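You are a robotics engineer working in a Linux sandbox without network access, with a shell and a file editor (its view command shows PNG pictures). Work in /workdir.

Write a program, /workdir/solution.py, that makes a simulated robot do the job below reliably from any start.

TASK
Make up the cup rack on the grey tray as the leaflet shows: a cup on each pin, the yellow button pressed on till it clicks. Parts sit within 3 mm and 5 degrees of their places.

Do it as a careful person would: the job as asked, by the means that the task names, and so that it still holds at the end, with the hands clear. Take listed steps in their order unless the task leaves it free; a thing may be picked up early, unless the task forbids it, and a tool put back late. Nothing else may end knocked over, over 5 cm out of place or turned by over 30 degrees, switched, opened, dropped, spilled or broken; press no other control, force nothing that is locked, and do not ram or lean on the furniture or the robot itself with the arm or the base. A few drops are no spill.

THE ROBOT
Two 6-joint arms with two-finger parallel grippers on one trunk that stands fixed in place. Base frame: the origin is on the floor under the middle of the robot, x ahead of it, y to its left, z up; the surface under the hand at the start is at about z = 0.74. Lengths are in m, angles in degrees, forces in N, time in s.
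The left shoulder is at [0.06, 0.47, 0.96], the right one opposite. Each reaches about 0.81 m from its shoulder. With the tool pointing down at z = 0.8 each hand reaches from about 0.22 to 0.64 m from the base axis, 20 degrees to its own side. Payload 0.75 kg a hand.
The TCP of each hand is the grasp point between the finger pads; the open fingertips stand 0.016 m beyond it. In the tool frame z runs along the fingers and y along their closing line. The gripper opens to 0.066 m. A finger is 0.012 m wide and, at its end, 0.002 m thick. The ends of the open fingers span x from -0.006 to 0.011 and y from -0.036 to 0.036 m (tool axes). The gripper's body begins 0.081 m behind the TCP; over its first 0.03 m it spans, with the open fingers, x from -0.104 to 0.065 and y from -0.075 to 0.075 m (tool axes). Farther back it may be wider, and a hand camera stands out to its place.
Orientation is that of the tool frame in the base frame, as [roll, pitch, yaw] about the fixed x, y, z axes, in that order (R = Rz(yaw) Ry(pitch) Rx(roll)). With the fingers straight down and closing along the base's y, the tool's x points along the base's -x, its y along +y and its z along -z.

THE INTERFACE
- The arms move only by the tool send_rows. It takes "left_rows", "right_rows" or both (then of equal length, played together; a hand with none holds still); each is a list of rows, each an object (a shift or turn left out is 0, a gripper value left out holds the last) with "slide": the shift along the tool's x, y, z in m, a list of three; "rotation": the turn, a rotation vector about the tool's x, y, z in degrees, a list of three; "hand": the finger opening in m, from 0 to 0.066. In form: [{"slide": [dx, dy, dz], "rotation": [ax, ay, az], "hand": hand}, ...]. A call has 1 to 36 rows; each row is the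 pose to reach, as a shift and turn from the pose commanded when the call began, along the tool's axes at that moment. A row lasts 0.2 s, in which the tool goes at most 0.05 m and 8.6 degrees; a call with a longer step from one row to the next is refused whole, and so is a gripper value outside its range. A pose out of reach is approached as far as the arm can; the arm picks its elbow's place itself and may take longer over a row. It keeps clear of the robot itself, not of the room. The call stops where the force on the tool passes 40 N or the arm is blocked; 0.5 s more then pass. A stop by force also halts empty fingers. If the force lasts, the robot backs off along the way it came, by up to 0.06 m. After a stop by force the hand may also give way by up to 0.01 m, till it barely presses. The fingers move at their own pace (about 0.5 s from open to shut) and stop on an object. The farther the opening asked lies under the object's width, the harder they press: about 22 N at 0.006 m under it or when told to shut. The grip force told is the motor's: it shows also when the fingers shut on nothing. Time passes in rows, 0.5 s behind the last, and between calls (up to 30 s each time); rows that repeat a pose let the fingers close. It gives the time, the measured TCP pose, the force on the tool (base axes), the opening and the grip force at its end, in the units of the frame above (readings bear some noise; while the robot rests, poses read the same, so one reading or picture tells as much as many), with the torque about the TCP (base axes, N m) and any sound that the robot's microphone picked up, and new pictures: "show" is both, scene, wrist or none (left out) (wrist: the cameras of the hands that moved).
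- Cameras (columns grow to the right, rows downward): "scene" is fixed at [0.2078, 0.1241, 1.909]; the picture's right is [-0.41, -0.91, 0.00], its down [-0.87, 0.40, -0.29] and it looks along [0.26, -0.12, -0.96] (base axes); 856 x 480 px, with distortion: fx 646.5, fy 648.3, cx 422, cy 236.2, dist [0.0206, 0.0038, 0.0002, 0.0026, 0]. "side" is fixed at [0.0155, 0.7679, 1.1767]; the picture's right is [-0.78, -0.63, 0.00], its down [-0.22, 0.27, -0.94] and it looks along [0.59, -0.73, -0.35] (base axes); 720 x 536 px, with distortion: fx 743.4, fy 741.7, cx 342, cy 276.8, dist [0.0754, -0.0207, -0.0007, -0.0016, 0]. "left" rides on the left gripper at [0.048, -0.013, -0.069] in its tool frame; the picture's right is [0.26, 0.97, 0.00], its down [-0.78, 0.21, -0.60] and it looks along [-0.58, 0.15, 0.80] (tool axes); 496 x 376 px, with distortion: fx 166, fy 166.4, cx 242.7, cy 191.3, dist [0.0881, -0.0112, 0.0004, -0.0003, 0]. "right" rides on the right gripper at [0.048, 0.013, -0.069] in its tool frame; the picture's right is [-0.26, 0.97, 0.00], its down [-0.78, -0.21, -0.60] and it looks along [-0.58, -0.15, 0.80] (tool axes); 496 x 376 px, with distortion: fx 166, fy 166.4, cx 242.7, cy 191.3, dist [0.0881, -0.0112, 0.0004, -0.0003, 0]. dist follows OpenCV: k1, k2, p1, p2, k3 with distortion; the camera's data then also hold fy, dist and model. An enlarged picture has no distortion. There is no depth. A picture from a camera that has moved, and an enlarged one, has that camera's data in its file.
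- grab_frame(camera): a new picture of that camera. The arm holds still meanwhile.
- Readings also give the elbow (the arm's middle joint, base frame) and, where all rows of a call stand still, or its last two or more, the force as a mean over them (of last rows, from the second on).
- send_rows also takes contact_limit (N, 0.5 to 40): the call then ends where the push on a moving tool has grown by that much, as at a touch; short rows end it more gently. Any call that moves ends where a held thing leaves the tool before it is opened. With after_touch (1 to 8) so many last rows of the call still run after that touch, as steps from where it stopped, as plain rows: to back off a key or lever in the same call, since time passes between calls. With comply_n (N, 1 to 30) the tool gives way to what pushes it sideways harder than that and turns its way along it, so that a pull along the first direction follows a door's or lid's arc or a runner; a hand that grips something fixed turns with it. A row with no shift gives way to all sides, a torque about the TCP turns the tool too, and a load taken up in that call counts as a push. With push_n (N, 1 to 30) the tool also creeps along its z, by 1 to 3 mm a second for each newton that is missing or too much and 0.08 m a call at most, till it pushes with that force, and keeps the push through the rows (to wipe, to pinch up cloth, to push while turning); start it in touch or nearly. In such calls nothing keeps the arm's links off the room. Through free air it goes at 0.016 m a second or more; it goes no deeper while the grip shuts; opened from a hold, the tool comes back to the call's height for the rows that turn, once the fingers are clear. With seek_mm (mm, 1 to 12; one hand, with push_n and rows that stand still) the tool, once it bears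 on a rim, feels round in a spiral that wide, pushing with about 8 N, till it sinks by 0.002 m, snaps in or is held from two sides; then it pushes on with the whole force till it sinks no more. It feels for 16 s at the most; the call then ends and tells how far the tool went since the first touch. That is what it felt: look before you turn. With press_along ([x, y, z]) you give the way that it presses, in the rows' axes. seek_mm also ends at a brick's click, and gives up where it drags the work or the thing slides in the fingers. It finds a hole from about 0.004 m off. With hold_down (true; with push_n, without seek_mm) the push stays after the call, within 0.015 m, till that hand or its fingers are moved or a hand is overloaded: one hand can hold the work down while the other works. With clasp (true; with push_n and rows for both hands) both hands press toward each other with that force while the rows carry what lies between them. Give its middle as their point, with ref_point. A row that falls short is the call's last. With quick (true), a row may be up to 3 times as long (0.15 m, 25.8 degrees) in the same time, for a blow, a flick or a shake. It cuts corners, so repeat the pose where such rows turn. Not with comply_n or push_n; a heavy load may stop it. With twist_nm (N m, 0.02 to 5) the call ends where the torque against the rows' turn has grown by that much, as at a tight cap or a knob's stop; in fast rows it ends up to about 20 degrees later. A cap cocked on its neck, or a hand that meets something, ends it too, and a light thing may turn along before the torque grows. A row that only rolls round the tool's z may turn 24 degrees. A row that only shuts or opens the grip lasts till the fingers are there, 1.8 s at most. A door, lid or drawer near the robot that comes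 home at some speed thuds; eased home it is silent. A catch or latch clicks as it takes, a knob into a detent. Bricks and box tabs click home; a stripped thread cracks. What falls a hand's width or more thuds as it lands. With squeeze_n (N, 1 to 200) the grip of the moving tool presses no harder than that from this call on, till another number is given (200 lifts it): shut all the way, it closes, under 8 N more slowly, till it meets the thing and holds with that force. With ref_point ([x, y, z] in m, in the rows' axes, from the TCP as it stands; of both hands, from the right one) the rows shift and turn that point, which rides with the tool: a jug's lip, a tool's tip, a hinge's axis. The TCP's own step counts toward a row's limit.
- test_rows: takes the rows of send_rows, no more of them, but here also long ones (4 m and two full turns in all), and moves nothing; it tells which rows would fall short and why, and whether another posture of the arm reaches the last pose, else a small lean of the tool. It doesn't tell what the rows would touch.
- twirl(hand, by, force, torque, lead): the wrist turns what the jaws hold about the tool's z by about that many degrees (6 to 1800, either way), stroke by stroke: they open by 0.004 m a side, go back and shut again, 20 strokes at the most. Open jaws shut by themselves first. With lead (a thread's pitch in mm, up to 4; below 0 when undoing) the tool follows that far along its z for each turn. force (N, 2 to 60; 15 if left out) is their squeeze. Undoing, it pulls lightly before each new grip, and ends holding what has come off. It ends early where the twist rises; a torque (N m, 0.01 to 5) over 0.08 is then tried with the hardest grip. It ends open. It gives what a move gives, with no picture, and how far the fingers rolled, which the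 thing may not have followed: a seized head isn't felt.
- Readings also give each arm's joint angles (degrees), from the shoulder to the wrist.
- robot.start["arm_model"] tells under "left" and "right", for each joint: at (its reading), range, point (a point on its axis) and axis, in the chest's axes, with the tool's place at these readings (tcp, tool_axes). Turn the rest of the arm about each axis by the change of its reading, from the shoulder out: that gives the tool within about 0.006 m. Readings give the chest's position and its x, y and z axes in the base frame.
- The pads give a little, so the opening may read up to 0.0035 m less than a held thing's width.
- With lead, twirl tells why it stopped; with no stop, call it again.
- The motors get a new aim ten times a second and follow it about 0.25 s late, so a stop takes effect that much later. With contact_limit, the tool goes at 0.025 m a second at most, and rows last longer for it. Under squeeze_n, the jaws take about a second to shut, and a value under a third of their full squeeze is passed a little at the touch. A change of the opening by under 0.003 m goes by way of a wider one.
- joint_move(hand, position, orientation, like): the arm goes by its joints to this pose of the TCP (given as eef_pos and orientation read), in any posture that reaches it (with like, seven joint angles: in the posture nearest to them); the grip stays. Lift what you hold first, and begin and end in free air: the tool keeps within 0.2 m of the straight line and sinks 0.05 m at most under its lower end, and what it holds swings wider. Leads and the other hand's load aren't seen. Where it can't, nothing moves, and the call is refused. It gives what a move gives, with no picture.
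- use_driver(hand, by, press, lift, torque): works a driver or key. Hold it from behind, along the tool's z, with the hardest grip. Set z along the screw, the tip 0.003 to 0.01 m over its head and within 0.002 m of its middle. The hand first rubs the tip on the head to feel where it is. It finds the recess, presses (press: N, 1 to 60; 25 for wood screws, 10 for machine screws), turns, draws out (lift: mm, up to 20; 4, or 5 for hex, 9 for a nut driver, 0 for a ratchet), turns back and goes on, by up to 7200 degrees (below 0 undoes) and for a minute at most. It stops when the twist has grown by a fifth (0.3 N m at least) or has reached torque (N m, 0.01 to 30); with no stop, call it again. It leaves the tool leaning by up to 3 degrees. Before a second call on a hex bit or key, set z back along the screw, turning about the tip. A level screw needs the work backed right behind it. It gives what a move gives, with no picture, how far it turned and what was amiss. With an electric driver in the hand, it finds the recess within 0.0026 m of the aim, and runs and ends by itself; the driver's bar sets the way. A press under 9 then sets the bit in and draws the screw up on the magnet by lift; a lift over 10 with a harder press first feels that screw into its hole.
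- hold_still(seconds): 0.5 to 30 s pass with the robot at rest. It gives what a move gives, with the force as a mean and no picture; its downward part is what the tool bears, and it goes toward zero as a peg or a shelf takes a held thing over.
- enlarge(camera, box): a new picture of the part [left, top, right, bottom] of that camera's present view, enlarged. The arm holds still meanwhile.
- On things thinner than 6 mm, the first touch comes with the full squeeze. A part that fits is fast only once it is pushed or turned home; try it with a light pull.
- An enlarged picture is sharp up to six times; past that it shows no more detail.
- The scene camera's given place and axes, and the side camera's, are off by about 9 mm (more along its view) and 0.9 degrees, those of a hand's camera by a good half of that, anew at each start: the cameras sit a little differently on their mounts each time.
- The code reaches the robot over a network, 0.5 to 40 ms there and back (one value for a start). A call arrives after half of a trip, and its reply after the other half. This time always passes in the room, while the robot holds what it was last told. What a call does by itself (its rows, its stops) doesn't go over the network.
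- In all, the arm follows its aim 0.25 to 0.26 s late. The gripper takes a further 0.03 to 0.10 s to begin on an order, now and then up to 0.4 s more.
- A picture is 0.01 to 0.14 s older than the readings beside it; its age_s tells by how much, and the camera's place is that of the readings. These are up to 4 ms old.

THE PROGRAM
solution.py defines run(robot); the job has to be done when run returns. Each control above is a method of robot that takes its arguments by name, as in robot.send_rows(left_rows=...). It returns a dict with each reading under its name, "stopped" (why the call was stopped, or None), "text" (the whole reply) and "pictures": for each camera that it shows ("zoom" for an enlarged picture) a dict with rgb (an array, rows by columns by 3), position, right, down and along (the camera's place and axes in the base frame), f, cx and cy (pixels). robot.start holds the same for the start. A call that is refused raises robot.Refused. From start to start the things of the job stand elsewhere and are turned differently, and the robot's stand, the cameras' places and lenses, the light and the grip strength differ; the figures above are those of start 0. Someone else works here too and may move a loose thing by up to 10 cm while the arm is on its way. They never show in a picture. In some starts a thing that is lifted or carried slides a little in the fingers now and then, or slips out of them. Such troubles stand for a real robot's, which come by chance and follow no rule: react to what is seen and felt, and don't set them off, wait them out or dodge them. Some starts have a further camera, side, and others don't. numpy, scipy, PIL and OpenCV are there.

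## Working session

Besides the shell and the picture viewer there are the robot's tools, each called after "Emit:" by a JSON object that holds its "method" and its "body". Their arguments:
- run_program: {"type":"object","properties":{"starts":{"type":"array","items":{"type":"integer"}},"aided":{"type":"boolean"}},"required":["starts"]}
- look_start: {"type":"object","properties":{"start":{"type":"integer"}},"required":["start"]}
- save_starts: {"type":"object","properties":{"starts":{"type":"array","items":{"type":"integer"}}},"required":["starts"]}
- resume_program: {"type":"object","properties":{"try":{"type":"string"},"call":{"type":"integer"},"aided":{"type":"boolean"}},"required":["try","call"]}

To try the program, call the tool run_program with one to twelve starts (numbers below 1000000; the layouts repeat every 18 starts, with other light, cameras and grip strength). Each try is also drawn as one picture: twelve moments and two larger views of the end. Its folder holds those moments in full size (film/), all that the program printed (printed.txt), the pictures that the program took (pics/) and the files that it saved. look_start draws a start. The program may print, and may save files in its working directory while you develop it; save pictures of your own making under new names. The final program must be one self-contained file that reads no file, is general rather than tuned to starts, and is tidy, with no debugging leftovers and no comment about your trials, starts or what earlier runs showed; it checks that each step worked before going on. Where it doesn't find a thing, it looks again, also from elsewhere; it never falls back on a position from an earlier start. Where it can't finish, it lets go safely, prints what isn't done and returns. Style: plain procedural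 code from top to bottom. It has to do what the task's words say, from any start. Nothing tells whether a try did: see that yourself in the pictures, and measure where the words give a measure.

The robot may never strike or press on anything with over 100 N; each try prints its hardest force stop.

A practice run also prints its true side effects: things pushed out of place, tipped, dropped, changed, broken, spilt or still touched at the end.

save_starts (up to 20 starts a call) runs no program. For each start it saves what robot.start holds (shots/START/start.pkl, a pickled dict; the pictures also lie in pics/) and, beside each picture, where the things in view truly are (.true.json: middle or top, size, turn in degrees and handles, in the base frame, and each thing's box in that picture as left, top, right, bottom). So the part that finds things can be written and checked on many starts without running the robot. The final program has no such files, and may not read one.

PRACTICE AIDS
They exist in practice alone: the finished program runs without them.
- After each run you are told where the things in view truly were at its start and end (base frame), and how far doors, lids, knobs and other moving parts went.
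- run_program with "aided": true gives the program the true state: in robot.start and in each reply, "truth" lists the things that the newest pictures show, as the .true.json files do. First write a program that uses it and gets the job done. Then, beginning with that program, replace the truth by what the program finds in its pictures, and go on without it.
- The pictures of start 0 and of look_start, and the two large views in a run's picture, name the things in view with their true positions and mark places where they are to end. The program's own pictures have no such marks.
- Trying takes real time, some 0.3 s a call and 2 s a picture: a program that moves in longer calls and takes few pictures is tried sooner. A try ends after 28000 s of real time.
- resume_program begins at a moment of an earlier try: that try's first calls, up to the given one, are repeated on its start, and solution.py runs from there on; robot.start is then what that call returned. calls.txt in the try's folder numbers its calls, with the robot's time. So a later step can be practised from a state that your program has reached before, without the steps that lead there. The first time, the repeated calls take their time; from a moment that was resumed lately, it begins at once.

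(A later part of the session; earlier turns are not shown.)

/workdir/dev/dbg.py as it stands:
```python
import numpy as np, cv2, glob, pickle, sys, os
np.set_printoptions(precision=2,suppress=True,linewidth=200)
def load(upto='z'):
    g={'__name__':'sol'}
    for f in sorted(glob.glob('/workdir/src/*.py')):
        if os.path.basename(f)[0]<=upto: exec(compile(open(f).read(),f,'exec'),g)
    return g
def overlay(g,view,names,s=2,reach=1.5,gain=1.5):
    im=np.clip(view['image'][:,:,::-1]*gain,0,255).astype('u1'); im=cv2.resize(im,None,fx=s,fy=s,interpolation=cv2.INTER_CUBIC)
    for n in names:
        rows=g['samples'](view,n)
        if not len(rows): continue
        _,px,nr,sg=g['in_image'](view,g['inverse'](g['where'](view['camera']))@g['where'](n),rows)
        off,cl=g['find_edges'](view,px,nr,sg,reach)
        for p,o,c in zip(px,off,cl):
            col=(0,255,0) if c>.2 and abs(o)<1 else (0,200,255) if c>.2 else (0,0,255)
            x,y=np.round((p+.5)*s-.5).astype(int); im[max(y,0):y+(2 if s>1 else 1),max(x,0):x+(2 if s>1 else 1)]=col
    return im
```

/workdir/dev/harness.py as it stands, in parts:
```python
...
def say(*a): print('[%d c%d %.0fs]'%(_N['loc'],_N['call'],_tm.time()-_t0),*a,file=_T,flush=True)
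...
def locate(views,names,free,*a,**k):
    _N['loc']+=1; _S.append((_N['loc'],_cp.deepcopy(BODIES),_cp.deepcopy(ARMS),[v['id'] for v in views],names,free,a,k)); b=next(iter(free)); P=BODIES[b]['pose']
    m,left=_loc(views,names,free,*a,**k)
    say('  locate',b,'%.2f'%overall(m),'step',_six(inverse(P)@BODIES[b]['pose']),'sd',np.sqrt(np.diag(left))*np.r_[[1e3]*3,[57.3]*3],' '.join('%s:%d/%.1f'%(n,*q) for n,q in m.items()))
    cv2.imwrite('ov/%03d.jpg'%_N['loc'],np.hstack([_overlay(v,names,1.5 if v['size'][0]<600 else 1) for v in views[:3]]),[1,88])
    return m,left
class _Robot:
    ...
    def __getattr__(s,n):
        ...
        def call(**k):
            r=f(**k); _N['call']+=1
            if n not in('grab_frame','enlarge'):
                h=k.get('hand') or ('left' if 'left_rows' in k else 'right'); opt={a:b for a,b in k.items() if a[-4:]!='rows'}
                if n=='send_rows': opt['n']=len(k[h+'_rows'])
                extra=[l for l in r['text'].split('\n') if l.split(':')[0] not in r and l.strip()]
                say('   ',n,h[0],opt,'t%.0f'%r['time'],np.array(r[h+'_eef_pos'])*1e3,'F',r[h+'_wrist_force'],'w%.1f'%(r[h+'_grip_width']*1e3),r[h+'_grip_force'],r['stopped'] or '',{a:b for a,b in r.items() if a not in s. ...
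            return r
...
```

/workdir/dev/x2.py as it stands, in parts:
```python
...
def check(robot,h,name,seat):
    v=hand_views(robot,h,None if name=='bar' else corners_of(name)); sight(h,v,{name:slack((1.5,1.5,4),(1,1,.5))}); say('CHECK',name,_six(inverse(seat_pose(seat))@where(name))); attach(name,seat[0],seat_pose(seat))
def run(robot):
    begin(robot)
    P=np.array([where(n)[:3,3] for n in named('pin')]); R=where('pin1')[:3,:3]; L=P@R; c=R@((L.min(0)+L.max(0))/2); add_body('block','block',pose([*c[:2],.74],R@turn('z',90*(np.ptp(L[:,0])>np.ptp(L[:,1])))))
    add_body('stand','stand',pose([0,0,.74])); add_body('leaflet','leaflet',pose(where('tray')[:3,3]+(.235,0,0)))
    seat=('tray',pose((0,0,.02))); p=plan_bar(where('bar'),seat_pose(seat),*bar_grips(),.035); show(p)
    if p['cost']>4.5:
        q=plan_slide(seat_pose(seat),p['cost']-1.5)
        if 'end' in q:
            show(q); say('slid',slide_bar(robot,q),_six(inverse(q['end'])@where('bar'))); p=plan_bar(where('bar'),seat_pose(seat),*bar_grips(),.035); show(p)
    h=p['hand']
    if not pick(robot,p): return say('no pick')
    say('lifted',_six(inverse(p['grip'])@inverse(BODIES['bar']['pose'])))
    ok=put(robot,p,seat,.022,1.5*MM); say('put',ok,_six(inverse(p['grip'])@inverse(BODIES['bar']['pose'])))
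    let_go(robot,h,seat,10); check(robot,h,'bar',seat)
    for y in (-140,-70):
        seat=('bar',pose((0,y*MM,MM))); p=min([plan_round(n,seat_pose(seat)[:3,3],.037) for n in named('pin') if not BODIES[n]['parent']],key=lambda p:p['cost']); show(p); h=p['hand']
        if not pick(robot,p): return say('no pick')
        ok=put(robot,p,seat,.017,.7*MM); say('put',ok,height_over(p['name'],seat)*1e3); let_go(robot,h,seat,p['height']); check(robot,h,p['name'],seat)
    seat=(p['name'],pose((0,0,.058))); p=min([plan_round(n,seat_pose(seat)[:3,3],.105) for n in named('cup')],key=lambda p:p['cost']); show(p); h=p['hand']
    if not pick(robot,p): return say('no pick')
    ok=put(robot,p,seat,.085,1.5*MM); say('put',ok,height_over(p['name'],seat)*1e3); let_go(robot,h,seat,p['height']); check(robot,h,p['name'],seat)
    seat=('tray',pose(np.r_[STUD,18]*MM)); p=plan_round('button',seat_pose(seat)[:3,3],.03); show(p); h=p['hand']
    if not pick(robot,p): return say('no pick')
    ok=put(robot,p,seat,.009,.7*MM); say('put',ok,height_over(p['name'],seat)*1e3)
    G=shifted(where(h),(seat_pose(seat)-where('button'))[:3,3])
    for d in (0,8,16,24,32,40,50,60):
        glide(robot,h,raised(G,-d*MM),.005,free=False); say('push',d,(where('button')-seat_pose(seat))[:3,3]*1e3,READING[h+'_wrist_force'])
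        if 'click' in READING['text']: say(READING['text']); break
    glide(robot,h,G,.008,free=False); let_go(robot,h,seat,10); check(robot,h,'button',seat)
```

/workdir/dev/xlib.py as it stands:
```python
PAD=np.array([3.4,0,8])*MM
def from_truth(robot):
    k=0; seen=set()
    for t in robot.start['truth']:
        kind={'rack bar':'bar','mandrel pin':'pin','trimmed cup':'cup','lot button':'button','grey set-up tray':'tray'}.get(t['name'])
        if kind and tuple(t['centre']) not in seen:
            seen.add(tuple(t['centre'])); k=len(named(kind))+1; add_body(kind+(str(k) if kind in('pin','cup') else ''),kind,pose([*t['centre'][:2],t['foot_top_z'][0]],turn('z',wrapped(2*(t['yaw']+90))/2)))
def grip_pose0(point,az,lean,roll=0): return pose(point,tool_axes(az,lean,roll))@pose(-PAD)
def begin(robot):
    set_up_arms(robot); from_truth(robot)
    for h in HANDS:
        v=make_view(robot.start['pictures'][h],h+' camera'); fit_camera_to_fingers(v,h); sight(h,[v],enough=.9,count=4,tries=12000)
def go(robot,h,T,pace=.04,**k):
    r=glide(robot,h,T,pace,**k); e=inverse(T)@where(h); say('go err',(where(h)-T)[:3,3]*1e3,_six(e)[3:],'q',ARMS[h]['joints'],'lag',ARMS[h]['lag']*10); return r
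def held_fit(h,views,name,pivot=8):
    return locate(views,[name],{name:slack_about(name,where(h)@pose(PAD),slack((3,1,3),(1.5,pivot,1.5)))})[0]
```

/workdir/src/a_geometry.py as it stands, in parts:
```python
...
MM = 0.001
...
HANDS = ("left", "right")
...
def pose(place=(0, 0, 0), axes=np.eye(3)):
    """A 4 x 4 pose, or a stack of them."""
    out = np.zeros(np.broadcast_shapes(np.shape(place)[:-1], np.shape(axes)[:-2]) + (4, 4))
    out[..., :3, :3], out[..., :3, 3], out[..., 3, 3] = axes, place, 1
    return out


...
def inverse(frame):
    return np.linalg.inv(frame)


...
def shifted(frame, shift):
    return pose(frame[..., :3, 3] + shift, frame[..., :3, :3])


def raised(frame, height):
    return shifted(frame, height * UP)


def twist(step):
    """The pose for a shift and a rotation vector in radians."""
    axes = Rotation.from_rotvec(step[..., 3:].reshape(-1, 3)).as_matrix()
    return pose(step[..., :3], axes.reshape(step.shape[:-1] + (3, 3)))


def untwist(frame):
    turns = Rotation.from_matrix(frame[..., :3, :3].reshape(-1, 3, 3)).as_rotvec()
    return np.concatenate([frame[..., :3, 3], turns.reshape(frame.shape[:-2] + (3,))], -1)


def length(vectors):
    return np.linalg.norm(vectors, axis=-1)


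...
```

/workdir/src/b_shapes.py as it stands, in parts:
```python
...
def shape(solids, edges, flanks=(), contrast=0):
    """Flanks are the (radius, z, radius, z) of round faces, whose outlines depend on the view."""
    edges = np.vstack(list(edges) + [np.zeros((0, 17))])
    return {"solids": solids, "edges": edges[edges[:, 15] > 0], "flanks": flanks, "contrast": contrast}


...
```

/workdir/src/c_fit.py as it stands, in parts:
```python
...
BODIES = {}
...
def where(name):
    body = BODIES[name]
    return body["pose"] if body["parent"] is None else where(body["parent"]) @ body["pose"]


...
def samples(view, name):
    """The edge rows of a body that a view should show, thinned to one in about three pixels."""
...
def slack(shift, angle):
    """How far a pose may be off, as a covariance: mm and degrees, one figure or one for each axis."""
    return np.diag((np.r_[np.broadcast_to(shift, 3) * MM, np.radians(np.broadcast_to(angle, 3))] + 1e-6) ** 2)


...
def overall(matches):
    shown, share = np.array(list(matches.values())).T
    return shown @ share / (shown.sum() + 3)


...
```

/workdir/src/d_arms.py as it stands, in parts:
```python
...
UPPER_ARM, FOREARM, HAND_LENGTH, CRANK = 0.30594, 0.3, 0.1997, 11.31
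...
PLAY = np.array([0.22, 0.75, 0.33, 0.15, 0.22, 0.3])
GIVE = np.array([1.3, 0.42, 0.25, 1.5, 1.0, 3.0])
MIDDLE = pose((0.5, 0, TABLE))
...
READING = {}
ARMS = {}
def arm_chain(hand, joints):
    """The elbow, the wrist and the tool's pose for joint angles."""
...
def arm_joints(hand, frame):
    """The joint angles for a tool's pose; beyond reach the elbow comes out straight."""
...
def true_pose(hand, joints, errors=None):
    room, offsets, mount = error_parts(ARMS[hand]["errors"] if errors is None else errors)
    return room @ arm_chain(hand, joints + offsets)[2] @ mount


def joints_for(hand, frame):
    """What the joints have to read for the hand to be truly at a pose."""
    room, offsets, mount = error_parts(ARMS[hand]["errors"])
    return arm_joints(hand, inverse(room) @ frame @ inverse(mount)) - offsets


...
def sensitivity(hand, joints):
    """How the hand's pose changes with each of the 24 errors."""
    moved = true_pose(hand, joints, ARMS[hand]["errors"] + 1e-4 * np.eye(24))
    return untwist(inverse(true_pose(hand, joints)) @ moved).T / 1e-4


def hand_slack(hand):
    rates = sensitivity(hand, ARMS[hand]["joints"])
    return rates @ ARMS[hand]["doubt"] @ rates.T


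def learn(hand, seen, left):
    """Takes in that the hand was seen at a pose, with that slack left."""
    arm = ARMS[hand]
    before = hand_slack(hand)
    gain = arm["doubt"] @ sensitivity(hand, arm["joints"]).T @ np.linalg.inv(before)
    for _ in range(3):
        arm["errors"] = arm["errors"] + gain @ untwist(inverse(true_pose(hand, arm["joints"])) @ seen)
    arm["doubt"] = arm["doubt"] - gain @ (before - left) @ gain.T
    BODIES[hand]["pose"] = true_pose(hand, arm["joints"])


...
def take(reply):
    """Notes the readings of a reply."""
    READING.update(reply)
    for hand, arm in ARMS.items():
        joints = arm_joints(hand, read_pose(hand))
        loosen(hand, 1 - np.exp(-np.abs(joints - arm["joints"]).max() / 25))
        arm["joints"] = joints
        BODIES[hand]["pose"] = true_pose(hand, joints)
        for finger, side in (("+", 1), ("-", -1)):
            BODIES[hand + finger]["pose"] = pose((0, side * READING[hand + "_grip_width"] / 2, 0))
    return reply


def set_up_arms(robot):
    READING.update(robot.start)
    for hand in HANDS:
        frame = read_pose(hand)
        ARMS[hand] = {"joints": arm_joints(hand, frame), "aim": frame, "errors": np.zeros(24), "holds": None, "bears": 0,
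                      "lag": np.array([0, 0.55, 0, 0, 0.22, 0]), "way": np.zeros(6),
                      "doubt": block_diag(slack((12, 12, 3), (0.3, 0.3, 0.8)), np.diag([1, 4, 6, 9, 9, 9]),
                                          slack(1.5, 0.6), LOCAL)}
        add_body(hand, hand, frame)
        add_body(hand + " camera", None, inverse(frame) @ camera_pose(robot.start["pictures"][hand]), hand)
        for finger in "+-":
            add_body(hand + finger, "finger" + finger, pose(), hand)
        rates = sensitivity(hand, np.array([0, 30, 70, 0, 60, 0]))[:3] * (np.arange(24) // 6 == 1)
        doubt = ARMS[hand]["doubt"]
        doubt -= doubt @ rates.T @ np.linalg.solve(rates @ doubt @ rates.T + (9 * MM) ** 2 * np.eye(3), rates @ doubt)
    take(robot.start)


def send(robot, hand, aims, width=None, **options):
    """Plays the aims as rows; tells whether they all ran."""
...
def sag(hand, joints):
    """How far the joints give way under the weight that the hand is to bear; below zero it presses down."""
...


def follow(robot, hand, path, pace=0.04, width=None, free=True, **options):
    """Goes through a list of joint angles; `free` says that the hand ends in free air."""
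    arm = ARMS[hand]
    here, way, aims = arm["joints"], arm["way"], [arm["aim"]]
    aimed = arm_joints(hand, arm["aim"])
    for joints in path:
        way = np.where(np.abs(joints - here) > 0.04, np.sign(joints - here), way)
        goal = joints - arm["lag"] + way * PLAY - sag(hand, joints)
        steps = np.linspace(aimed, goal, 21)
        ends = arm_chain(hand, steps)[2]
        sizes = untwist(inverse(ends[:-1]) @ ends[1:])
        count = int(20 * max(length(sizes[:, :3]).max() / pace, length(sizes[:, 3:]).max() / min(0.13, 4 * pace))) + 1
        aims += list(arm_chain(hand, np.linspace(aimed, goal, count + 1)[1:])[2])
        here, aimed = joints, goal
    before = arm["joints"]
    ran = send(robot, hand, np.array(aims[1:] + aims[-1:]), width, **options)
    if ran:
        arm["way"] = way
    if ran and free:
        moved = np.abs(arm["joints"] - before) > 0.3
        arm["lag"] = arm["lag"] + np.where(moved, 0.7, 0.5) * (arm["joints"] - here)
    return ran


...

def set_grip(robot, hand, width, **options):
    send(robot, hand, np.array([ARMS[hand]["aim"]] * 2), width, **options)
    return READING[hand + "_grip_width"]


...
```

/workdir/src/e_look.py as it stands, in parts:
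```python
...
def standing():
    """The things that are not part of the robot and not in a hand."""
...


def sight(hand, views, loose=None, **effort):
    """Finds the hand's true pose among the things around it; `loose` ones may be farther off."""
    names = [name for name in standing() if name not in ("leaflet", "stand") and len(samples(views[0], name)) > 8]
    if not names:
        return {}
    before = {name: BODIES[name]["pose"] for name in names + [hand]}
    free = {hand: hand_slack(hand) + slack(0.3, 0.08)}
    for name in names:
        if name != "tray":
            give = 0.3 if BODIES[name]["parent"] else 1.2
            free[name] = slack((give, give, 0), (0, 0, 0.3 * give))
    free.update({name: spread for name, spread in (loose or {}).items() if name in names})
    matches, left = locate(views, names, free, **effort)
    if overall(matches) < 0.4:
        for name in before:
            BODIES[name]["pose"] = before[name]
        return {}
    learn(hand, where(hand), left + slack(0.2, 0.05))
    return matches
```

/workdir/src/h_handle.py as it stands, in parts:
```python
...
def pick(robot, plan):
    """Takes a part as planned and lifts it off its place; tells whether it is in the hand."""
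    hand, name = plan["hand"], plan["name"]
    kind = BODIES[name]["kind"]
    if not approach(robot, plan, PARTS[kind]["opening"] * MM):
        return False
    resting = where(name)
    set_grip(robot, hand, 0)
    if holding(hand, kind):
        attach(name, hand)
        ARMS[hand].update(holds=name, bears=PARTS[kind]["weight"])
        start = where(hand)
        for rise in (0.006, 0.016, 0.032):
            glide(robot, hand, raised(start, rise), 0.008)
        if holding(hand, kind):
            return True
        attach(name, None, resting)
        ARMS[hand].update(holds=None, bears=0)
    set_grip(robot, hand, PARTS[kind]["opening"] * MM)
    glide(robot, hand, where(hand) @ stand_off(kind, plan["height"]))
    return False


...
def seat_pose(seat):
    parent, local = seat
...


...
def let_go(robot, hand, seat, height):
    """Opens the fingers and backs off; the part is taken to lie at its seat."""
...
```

View /workdir/runs/011_start4/ov/013.jpg

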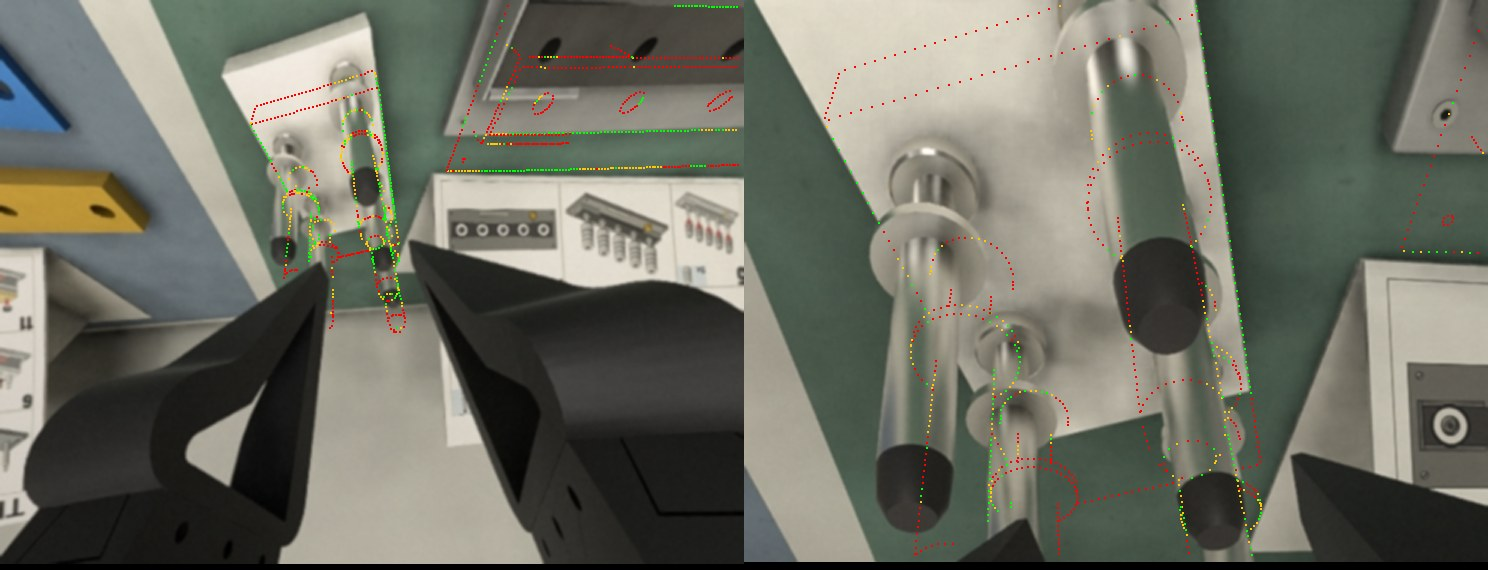

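View /workdir/runs/011_start8/ov/009.jpg

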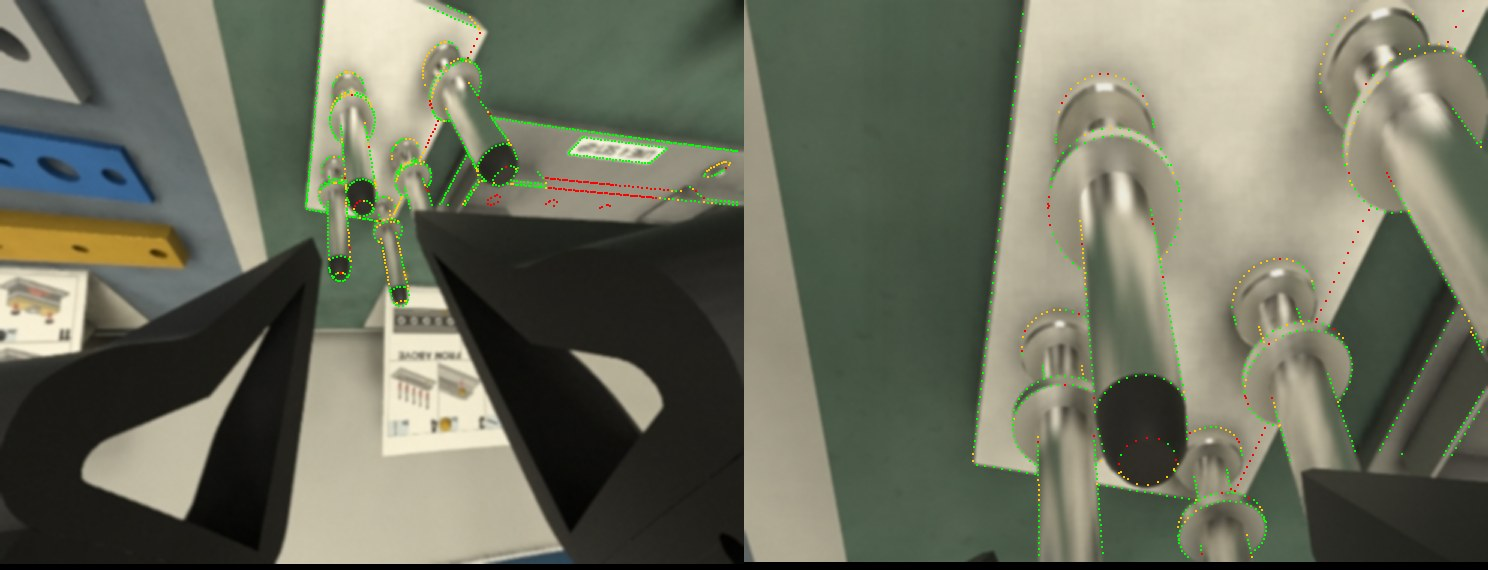

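```bash
cd /workdir/dev && cat >> dbg.py <<'E'
def replay(g,run,k):
    """restores the state before locate number k; gives views,names,free,args"""
    S=pickle.load(open(f'/workdir/runs/{run}/states.pkl','rb')); _,B,A,ids,names,free,a,kw=[s for s in S if s[0]==k][0]
    g['BODIES'].clear(); g['BODIES'].update(B); g['ARMS'].clear(); g['ARMS'].update(A); V=[]
    for i in ids:
        p,c=pickle.load(open(f'/workdir/runs/{run}/ov/p%03d.pkl'%i,'rb')); p['rgb']=cv2.imdecode(p['rgb'],1); V.append(g['make_view'](p,c))
    return V,names,free,a,kw
def six(g,T): s=g['untwist'](T); return np.r_[s[:3]*1e3,np.degrees(s[3:])]
E
cat > t10.py <<'E'
from dbg import *
g=load('h'); globals().update({k:v for k,v in g.items() if k!='__name__'})
np.set_printoptions(precision=1)
V,names,free,a,kw=replay(g,'011_start4',13)
h='right'; P=where(h); print('sd',np.sqrt(np.diag(free[h]))*np.r_[[1e3]*3,[57.3]*3]); print('errors',ARMS[h]['errors'].reshape(4,6)*np.array([[1e3]*3+[57.3]*3,[1]*6,[1e3]*3+[57.3]*3,[1e3]*3+[57.3]*3]))
free[h]=free[h]+slack(12,4); m,left=locate(V,names,free,.9,5,20000); print(overall(m),six(g,inverse(P)@where(h)))
print('read->true',six(g,inverse(arm_chain(h,ARMS[h]['joints'])[2])@where(h)),'joint diff',arm_joints(h,where(h))-ARMS[h]['joints'],ARMS[h]['joints'])
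for run in ('011_start4','011_start8','011_start5'):
    S=pickle.load(open(f'/workdir/runs/{run}/states.pkl','rb')); print(run); last={}
    for s,n in zip(S,S[1:]):
        h=next(iter(s[5]))
        if h in HANDS:
            q=s[2][h]['joints']; ARMS.update(n[2]); T=true_pose(h,q)
            if h not in last or np.abs(last[h]-q).max()>8: print(s[0],h[0],q.round(0),'djoint',arm_joints(h,T)-q,'tool',six(g,inverse(arm_chain(h,q)[2])@T),s[2][h]['holds']); last[h]=q
E
python3 t10.py
```

```text
sd [3.1 2.7 2.5 0.6 0.7 0.5]
errors [[-3.3 12.7 -0.4 -0.1 -0.1 -1.9]
 [-1.3 -1.6  3.5  2.1 -2.7 -1.6]
 [ 0.9  0.1 -0.   0.1  0.1 -0.1]
 [ 0.  -0.3 -0.   0.1  0.   0. ]]
0.7320566541522956 [-22.5 -11.6   0.7  -0.5  -0.9   0.9]
read->true [-2.4  0.1 -1.4 -0.5 -1.7  3.7] joint diff [-0.3 -0.7  0.9  1.  -1.9  2.8] [17.4 11.7 98.8  1.  49.2 -4.7]
011_start4
2 l [-53.  24.  64.  -0.  93. -53.] djoint [ 0.7  1.1 -1.6 -0.5  1.9  1.9] tool [-2.8  2.4  0.8 -0.8  1.3  1.3] None
4 r [-49.   2.  94.  -0.  86. -49.] djoint [ 0.1 -1.2  1.4  0.7  0.5 -2.3] tool [ 3.6  9.1 -0.2 -1.  -0.1 -2.4] None
5 r [ 58.  44.  77.  17.  47. -52.] djoint [ 0.3  0.4 -0.2  0.6 -2.   3. ] tool [-6.6 -2.5  3.2  1.1 -1.5  3.2] None
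9 r [ 40.  52.  51.  15.  66. -58.] djoint [ 0.2 -0.7  2.3  1.1 -3.4  2.7] tool [-3.9  0.5  4.3  1.1 -1.7  3.3] bar
011_start8
2 l [-61.  17.  67.  -0.  97. -60.] djoint [-1.2  1.7 -2.1  4.8  1.8 -3.6] tool [-7.6  1.   1.7 -3.5 -3.6 -3.1] None
4 r [50.  8. 79. -0. 94. 50.] djoint [ 0.4  0.   0.2 -0.4 -1.4  0.1] tool [-1.3  4.5  1.1 -0.7 -1.  -0.3] None
5 l [-12.  59.  44. -25.  70.  87.] djoint [-2.1  2.7 -4.2  5.   2.2 -5.3] tool [-2.4 -3.  13.7  1.1  4.4 -1.1] None
9 r [ 25.  -5. 120.   0.  45.   0.] djoint [ 0.7 -0.  -0.1 -0.9 -0.8  0.6] tool [-3.1  2.8 -0.4  0.3 -0.8 -0.7] None
10 r [ 25.   7. 123.   1.  32.  -1.] djoint [ 0.6 -0.1  0.1 -0.9 -0.8  0.5] tool [-2.6  2.7 -0.5  0.3 -0.8 -0.9] None
13 r [38. 30. 79.  0. 54.  1.] djoint [ 0.5 -0.1  0.4 -0.6 -1.5 -0. ] tool [-2.7  3.2  0.8  0.3 -1.2 -0.8] pin4
16 r [38. 20. 86. -0. 54.  1.] djoint [ 0.5  0.   0.  -0.6 -1.1  0.2] tool [-3.4  3.   0.3  0.3 -1.  -0.7] None
17 r [ 34.  -4. 120.   1.  43.  -1.] djoint [ 0.8  0.1 -0.3 -0.9 -0.7  0.6] tool [-3.9  3.1 -0.1  0.3 -0.8 -0.8] None
18 r [ 34.   8. 121.   1.  32.  -1.] djoint [ 0.7  0.1 -0.2 -0.8 -0.7  0.6] tool [-3.6  3.5 -0.2  0.2 -0.8 -0.8] None
21 r [ 41.  41.  61.   8.  63. -24.] djoint [ 0.9  0.5 -0.8 -1.3 -0.5  0.7] tool [-5.4  3.5  2.2  1.1 -0.3 -0.8] pin1
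24 r [ 39.  30.  71.  11.  61. -28.] djoint [ 0.9  0.1 -0.2 -1.3 -1.   0.7] tool [-4.6  2.8  1.6  1.1 -0.4 -0.7] None
25 r [59. 22. 99.  1. 40. -1.] djoint [ 0.8  0.4 -1.  -0.6 -0.1  0.3] tool [-6.2  5.3 -0.2  0.1 -0.7 -0.9] None
29 r [43. 34. 51.  1. 74. -1.] djoint [ 0.8  0.7 -1.2 -1.  -0.2  0.5] tool [-4.9  4.8  0.5  0.7 -0.8 -0.6] cup3
32 r [43. 31. 68.  1. 61. -1.] djoint [ 0.7  0.3 -0.6 -0.8 -0.5  0.4] tool [-4.4  4.2  0.4  0.5 -0.8 -0.6] None
33 r [ 19.  52.  68.  37.  30. -53.] djoint [ 0.6 -0.3  0.5 -1.7 -1.3  1.1] tool [-1.6  1.8  0.3  1.1  0.  -0.8] None
34 r [ 20.  59.  58.  33.  31. -49.] djoint [ 0.6 -0.4  0.6 -1.4 -1.4  0.8] tool [-1.6  2.   0.5  1.1 -0.1 -0.8] None
37 r [ 61.  58.  52. -27.  35.  41.] djoint [ 0.6  0.3 -0.7  0.  -0.6 -0.6] tool [-2.1  8.9 -1.3 -0.9 -0.8 -0.9] button
011_start5
2 l [-60.  18.  63.   0. 101. -60.] djoint [-0.4  0.3 -0.6 -1.7 -1.7 -2.2] tool [  4.  -11.6  -1.6   2.6   0.4  -1.4] None
4 r [41. 10. 86. -0. 86. 41.] djoint [-0.3  1.3 -1.6  0.4  1.5 -1.9] tool [-2.3  1.2  0.4  0.4  1.1 -1.6] None
5 l [-31.  53.  55.  14.  55. -33.] djoint [-0.  -1.4  2.6 -1.3 -3.3 -1.9] tool [ 0.5 -5.5 -2.3  2.2 -1.  -2.5] None
6 l [-31.  61.  46.  14.  56. -33.] djoint [ 0.1 -1.9  3.8 -1.4 -4.1 -2. ] tool [ 0.8 -4.7 -1.9  2.4 -1.1 -2.5] None
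7 l [-22.  38.  84.  14.  41. -29.] djoint [ 0.2 -1.   1.9 -1.3 -3.2 -1.7] tool [-0.4 -3.3 -1.9  2.  -1.5 -2.7] None
8 l [-18.  56.  53. -28.  67.  83.] djoint [ 0.2 -1.8  3.8 -2.  -3.9 -0.2] tool [-1.9  0.7 -0.9 -2.1 -1.6 -2. ] None
11 l [-17.  54.  48. -25.  77.  80.] djoint [ 0.1 -2.4  4.8 -1.8 -4.6 -0.1] tool [-3.   0.1 -0.8 -2.2 -1.9 -1.7] None
12 r [ 22.   7. 107.  -0.  45.   1.] djoint [-0.2  1.  -1.4  0.3  1.3 -1.9] tool [-2.2 -0.5  2.2 -0.1  0.9 -1.5] None
13 r [ 22.  18. 106.  -0.  35.   2.] djoint [-0.1  1.  -1.6  0.   1.7 -1.6] tool [-2.4 -0.7  2.2  0.   1.1 -1.5] None
16 r [39. 28. 82. -1. 50.  2.] djoint [-0.1  0.8 -1.3  0.1  1.2 -1.5] tool [-1.4 -0.4  1.9 -0.   0.7 -1.4] pin4
20 r [16. 14. 98.  0. 47.  1.] djoint [-0.1  0.8 -1.2 -0.1  1.3 -1.3] tool [-1.4 -0.8  1.3  0.1  0.9 -1.4] None
21 r [16. 24. 96.  0. 39.  1.] djoint [-0.   0.7 -1.  -0.2  1.1 -1.2] tool [-0.8 -0.7  1.7  0.2  0.8 -1.4] None
24 r [ 41.  39.  62.   6.  61. -22.] djoint [-0.1  0.6 -1.   0.3  0.8 -1.7] tool [-0.8 -0.5  1.1 -0.4  0.3 -1.5] pin5
27 r [ 41.  31.  69.   8.  62. -24.] djoint [-0.1  0.8 -1.2  0.1  1.  -1.6] tool [-0.9 -0.8  1.4 -0.3  0.5 -1.5] None
28 l [-12.  31.  91.   1.  21.   2.] djoint [ 0.3 -1.2  2.  -1.4 -3.3 -1.3] tool [-3.   1.2 -4.8  0.2 -2.4 -2.8] None
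32 l [-51.  45.  39.   3.  58.   0.] djoint [-0.4 -2.1  3.5 -0.8 -3.7 -2.3] tool [-5.3 -7.  -5.9  1.  -2.4 -2.3] cup1
35 l [-51.  38.  66.   1.  38.   1.] djoint [-0.4 -1.3  1.9 -0.7 -3.1 -2.4] tool [-6.  -5.6 -5.2  0.7 -2.5 -2.6] None
36 r [ 64.  35. 100. -47.  59. 130.] djoint [-0.8  0.7 -1.8  1.8  1.4 -3.7] tool [-2.9  1.3  2.   1.7  0.4 -1.5] None
40 r [ 62.  59.  52. -29.  33.  45.] djoint [-0.3  1.1 -2.6  1.6  1.9 -3.1] tool [-3.3 -2.1  2.5  0.4  0.6 -1.2] button
```

```bash
cd /workdir/dev && cat > t11.py <<'E'
from dbg import *
g=load('h'); globals().update({k:v for k,v in g.items() if k!='__name__'})
np.set_printoptions(precision=2)
import matplotlib; matplotlib.use('Agg')
E
python3 t11.py 2>&1 | tail -1; cat plot.py; cat > t11.py <<'E'
from dbg import *
g=load('h'); globals().update({k:v for k,v in g.items() if k!='__name__'})
np.set_printoptions(precision=2)
D=[]
for r in sys.argv[1:]:
  for d in sorted(glob.glob(f'/workdir/runs/{r}*')):
    try: B,A,F=pickle.load(open(d+'/end.pkl','rb'))
    except Exception as e: continue
    for hand,b,goal,q,qa,way,holds,free,ran,bears,f in F:
        if ran and free and bears>=0: D.append((d[-8:]+hand[0],hand,q,qa-q,way,q-b[0],bears))
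def levers(h,q):
    out=[]
    for part in range(3):
        z=arm_chain(h,q+0.01*np.eye(7,6))[part]; z=z[:,2] if part<2 else z[:,2,3]
        out.append((z[6]-z[:6])/np.radians(.01))
    return np.array(out)
ids=sorted({d[0] for d in D})
for j in range(6):
    X=[];Y=[];I=[]
    for i,h,q,off,way,mv,bears in D:
        if mv[j]*way[j]>0.35:
            e,w,t=levers(h,q)[:,j]; X.append([way[j],e,w,t-w,bears*t,way[j]*abs(t),way[j]*abs(bears*t),way[j]*min(abs(mv[j]),10)/10]+[i==k for k in ids]); Y.append(off[j]); I.append(i)
    X=np.array(X,float);Y=np.array(Y); c=np.linalg.solve(X.T@X+1e-3*np.eye(X.shape[1]),X.T@Y); r=Y-X@c
    print('j',j+1,len(Y),'way,e,w,t,load,way*t,way*load,way*mv',c[:8],'const',c[8:],'rms %.2f'%r.std(),'max %.2f'%np.abs(r).max())
E
python3 t11.py 010 011
```

```text
ModuleNotFoundError: No module named 'matplotlib'
import numpy as np, cv2
def plot(series,w=1500,h=130):
    out=[]
    for name,ys in series:
        im=np.full((h,w,3),255,'u1'); ys=[np.asarray(y,float) for y in ys]; lo=min(np.nanmin(y) for y in ys); hi=max(np.nanmax(y) for y in ys)+1e-9
        for y,c in zip(ys,[(0,0,255),(255,0,0),(0,140,0),(0,0,0)]):
            P=np.c_[np.linspace(10,w-10,len(y)),h-8-(y-lo)/(hi-lo)*(h-16)].astype(int); cv2.polylines(im,[P],False,c,1)
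            for p in P: cv2.circle(im,tuple(map(int,p)),2,c,-1)
        cv2.putText(im,f'{name} {lo:.2f}..{hi:.2f}',(5,14),0,.5,(0,0,0)); im[-1]=128; out.append(im)
    return np.vstack(out)Traceback (most recent call last):
  File "/workdir/dev/t11.py", line 9, in <module>
    for hand,b,goal,q,qa,way,holds,free,ran,bears,f in F:
        ^^^^^^^^^^^^^^^^^^^^^^^^^^^^^^^^^^^^^^^^^^^
ValueError: not enough values to unpack (expected 11, got 9)
```

```bash
cd /workdir/dev && python3 t11.py 011
```

```text
j 1 46 way,e,w,t,load,way*t,way*load,way*mv [ 0.3  -0.   -0.   -0.   -0.   -0.    0.   -0.28] const [-0.23  0.15 -0.17  0.51 -0.41  0.14] rms 0.48 max 2.00
j 2 123 way,e,w,t,load,way*t,way*load,way*mv [  0.72   9.15 -10.74   2.64  -0.23   0.08   0.18  -0.14] const [1.9  1.61 2.57 2.26 2.51 2.13] rms 0.24 max 0.94
j 3 102 way,e,w,t,load,way*t,way*load,way*mv [ 0.52  0.    5.58  0.74 -0.39 -0.3   0.34 -0.65] const [-1.31 -1.98 -1.59 -0.99 -1.59 -0.68] rms 0.50 max 1.90
j 4 83 way,e,w,t,load,way*t,way*load,way*mv [ 0.18  0.    0.   -4.63 -1.62 -5.1   0.43  0.32] const [ 0.    1.02  0.98 -0.4   1.36 -0.45] rms 0.60 max 1.85
j 5 133 way,e,w,t,load,way*t,way*load,way*mv [ 0.13  0.    0.   -0.99 -2.13 -1.    1.69  0.01] const [-0.47  0.29 -0.26 -0.54 -0.08 -0.65] rms 0.40 max 1.65
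j 6 94 way,e,w,t,load,way*t,way*load,way*mv [ 0.05  0.    0.   -0.    0.    0.    0.    0.56] const [-0.9  -0.38 -0.46  0.57 -0.47  0.03] rms 0.69 max 2.31
```

```bash
cd /workdir && python3 - <<'E'
p='src/d_arms.py'; s=open(p).read()
s=s.replace("GIVE = np.array([1.3, 0.42, 0.25, 1.5, 1.0, 3.0])","GIVE = np.array([1.3, 0.23, 0.3, 1.6, 1.8, 3.0])")
s=s.replace('''    READING.update(reply)
    for hand, arm in ARMS.items():''','''    READING.update({"heard": ""}, **reply)
    for hand, arm in ARMS.items():''')
a=s.index("def follow("); b=s.index("def set_grip(")
s=s[:a]+'''def by_turns(hand, path):
    """The same path, but the shoulder never lifts while a stretched elbow bends.

    Under a heavy load the friction of these two joints would add up to a reading past the force limit.
    """
    here, out = ARMS[hand]["joints"], []
    for joints in path:
        if here[2] < 64 and joints[1] < here[1] + 0.3 and joints[2] > here[2] - 0.3 and length(joints - here) > 0:
            top = np.r_[here[0], np.minimum(here, joints)[1:3] - 0.4, here[3:]]
            axes = arm_chain(hand, here)[2][:3, :3]
            out.append(arm_joints(hand, pose(arm_chain(hand, top)[1] + HAND_LENGTH * axes[:, 2], axes)))
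        out.append(joints)
        here = joints
    return out


def follow(robot, hand, path, pace=0.04, width=None, free=True, **options):
    """Goes through a list of joint angles; `free` says that the hand ends in free air."""
    arm = ARMS[hand]
    if arm["bears"] > 3:
        path, pace = by_turns(hand, path), min(pace, 0.02)
    here, way, aims = arm["joints"], arm["way"], []
    aimed = arm_joints(hand, arm["aim"])
    for joints in path:
        way_before, way = way, np.where(np.abs(joints - here) > 0.04, np.sign(joints - here), way)
        for stop, stride in [(here, 0.03)] * bool((way != way_before)[1:3].any()) + [(joints, pace)]:
            give = sag(hand, stop)
            goal = stop - arm["lag"] + way * (PLAY + 0.6 * np.abs(give)) - give
            ends = arm_chain(hand, np.linspace(aimed, goal, 21))[2]
            sizes = untwist(inverse(ends[:-1]) @ ends[1:])
            count = 20 * max(length(sizes[:, :3]).max() / stride, length(sizes[:, 3:]).max() / min(0.13, 4 * stride))
            aims += list(arm_chain(hand, np.linspace(aimed, goal, int(count) + 2)[1:])[2])
            aimed = goal
        here = joints
    before = arm["joints"]
    ran = send(robot, hand, np.array(aims + aims[-1:] * (1 + (len(aims) > 12))), width, **options)
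    if ran:
        arm["way"] = way
    if ran and free:
        moved = np.abs(arm["joints"] - before) > 0.3
        arm["lag"] = arm["lag"] + np.where(moved, 0.7, 0.5) * (arm["joints"] - here)
    return ran


def straight(hand, start, goal, spacing):
    """Joint angles along the straight line between two poses of the hand."""
    step = untwist(inverse(start) @ goal)
    count = int(max(length(step[:3]) / spacing, length(step[3:]) / 0.07)) + 1
    return joints_for(hand, start @ twist(np.linspace(0, 1, count + 1)[1:, None] * step))


def glide(robot, hand, goal, pace=0.015, **options):
    spacing = 0.04 if ARMS[hand]["bears"] > 3 else 0.8 * pace
    return follow(robot, hand, straight(hand, where(hand), goal, spacing), pace, **options)


'''+s[b:]
open(p,'w').write(s)

p='src/e_look.py'; s=open(p).read()
a=s.index("def sight(")
s=s[:a]+'''def sight(hand, views, loose=None):
    """Finds the hand's true pose among the things around it; `loose` ones may be farther off."""
    shown = {name: samples(views[0], name)[:, 15].sum() for name in standing() if name not in ("leaflet", "stand")}
    names = [name for name in shown if shown[name] > 6]
    if sum(shown.values()) < 70:
        return {}
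    arm = ARMS[hand]
    before = {name: BODIES[name]["pose"] for name in names + [hand]}
    free = {hand: None}
    for name in names:
        give = 0.3 if BODIES[name]["parent"] else 0.6 if name == "tray" else 1.2
        free[name] = slack((give, give, 0), (0, 0, 0.3 * give))
    free.update({name: spread for name, spread in (loose or {}).items() if name in names})
    for doubt in (arm["doubt"], arm["doubt"] + arm["first doubt"]):
        free[hand] = hand_slack(hand, doubt) + slack(0.3, 0.08)
        wide = np.trace(free[hand][:3, :3]) > (9 * MM) ** 2
        matches, left = locate(views, names, free, *((0.85, 4, 16000) if wide else (0.62, 2, 2000)))
        if overall(matches) > 0.48:
            arm["doubt"] = doubt
            learn(hand, where(hand), left + slack(0.2, 0.05))
            return matches
        for name in before:
            BODIES[name]["pose"] = before[name]
    return {}


'''
open(p,'w').write(s)
p='src/d_arms.py'; s=open(p).read()
s=s.replace('''def hand_slack(hand):
    rates = sensitivity(hand, ARMS[hand]["joints"])
    return rates @ ARMS[hand]["doubt"] @ rates.T''','''def hand_slack(hand, doubt):
    rates = sensitivity(hand, ARMS[hand]["joints"])
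    return rates @ doubt @ rates.T''').replace("before = hand_slack(hand)","before = hand_slack(hand, arm[\"doubt\"])")
s=s.replace('''rates @ doubt)
    take(robot.start)''','''rates @ doubt)
        ARMS[hand]["first doubt"] = doubt
    take(robot.start)''')
open(p,'w').write(s)

p='src/h_handle.py'; s=open(p).read()
s=s.replace('''        start = where(hand)
        for rise in (0.006, 0.016, 0.032):
            glide(robot, hand, raised(start, rise), 0.008)
''','''        glide(robot, hand, raised(where(hand), 0.032), 0.008)
''')
open(p,'w').write(s)
p='dev/xlib.py'; s=open(p).read()
s=s.replace("sight(h,[v],enough=.9,count=4,tries=12000)","sight(h,[v])")
open(p,'w').write(s)
p='dev/x2.py'; s=open(p).read()
a=s.index("    G=shifted(where(h)")
s=s[:a]+'''    G=shifted(where(h),(seat_pose(seat)-where('button'))[:3,3])
    for d in (3,6,9,12,15,18,21):
        ARMS[h]['bears']=-d; glide(robot,h,raised(G,-2*MM),.005,free=False); say('push',d,(where('button')-seat_pose(seat))[:3,3]*1e3,READING[h+'_wrist_force'])
        if READING['heard']: break
    ARMS[h]['bears']=0; glide(robot,h,where(h),.008,free=False); let_go(robot,h,seat,10); check(robot,h,'button',seat)
'''
open(p,'w').write(s)
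p='dev/harness.py'; s=open(p).read()
s=s.replace("r['stopped'] or ''","(r['stopped'] or '')[:75]")
open(p,'w').write(s)
E
python3 dev/build.py h dev/xlib.py dev/x2.py dev/harness.py
```

```text
1349 lines
```

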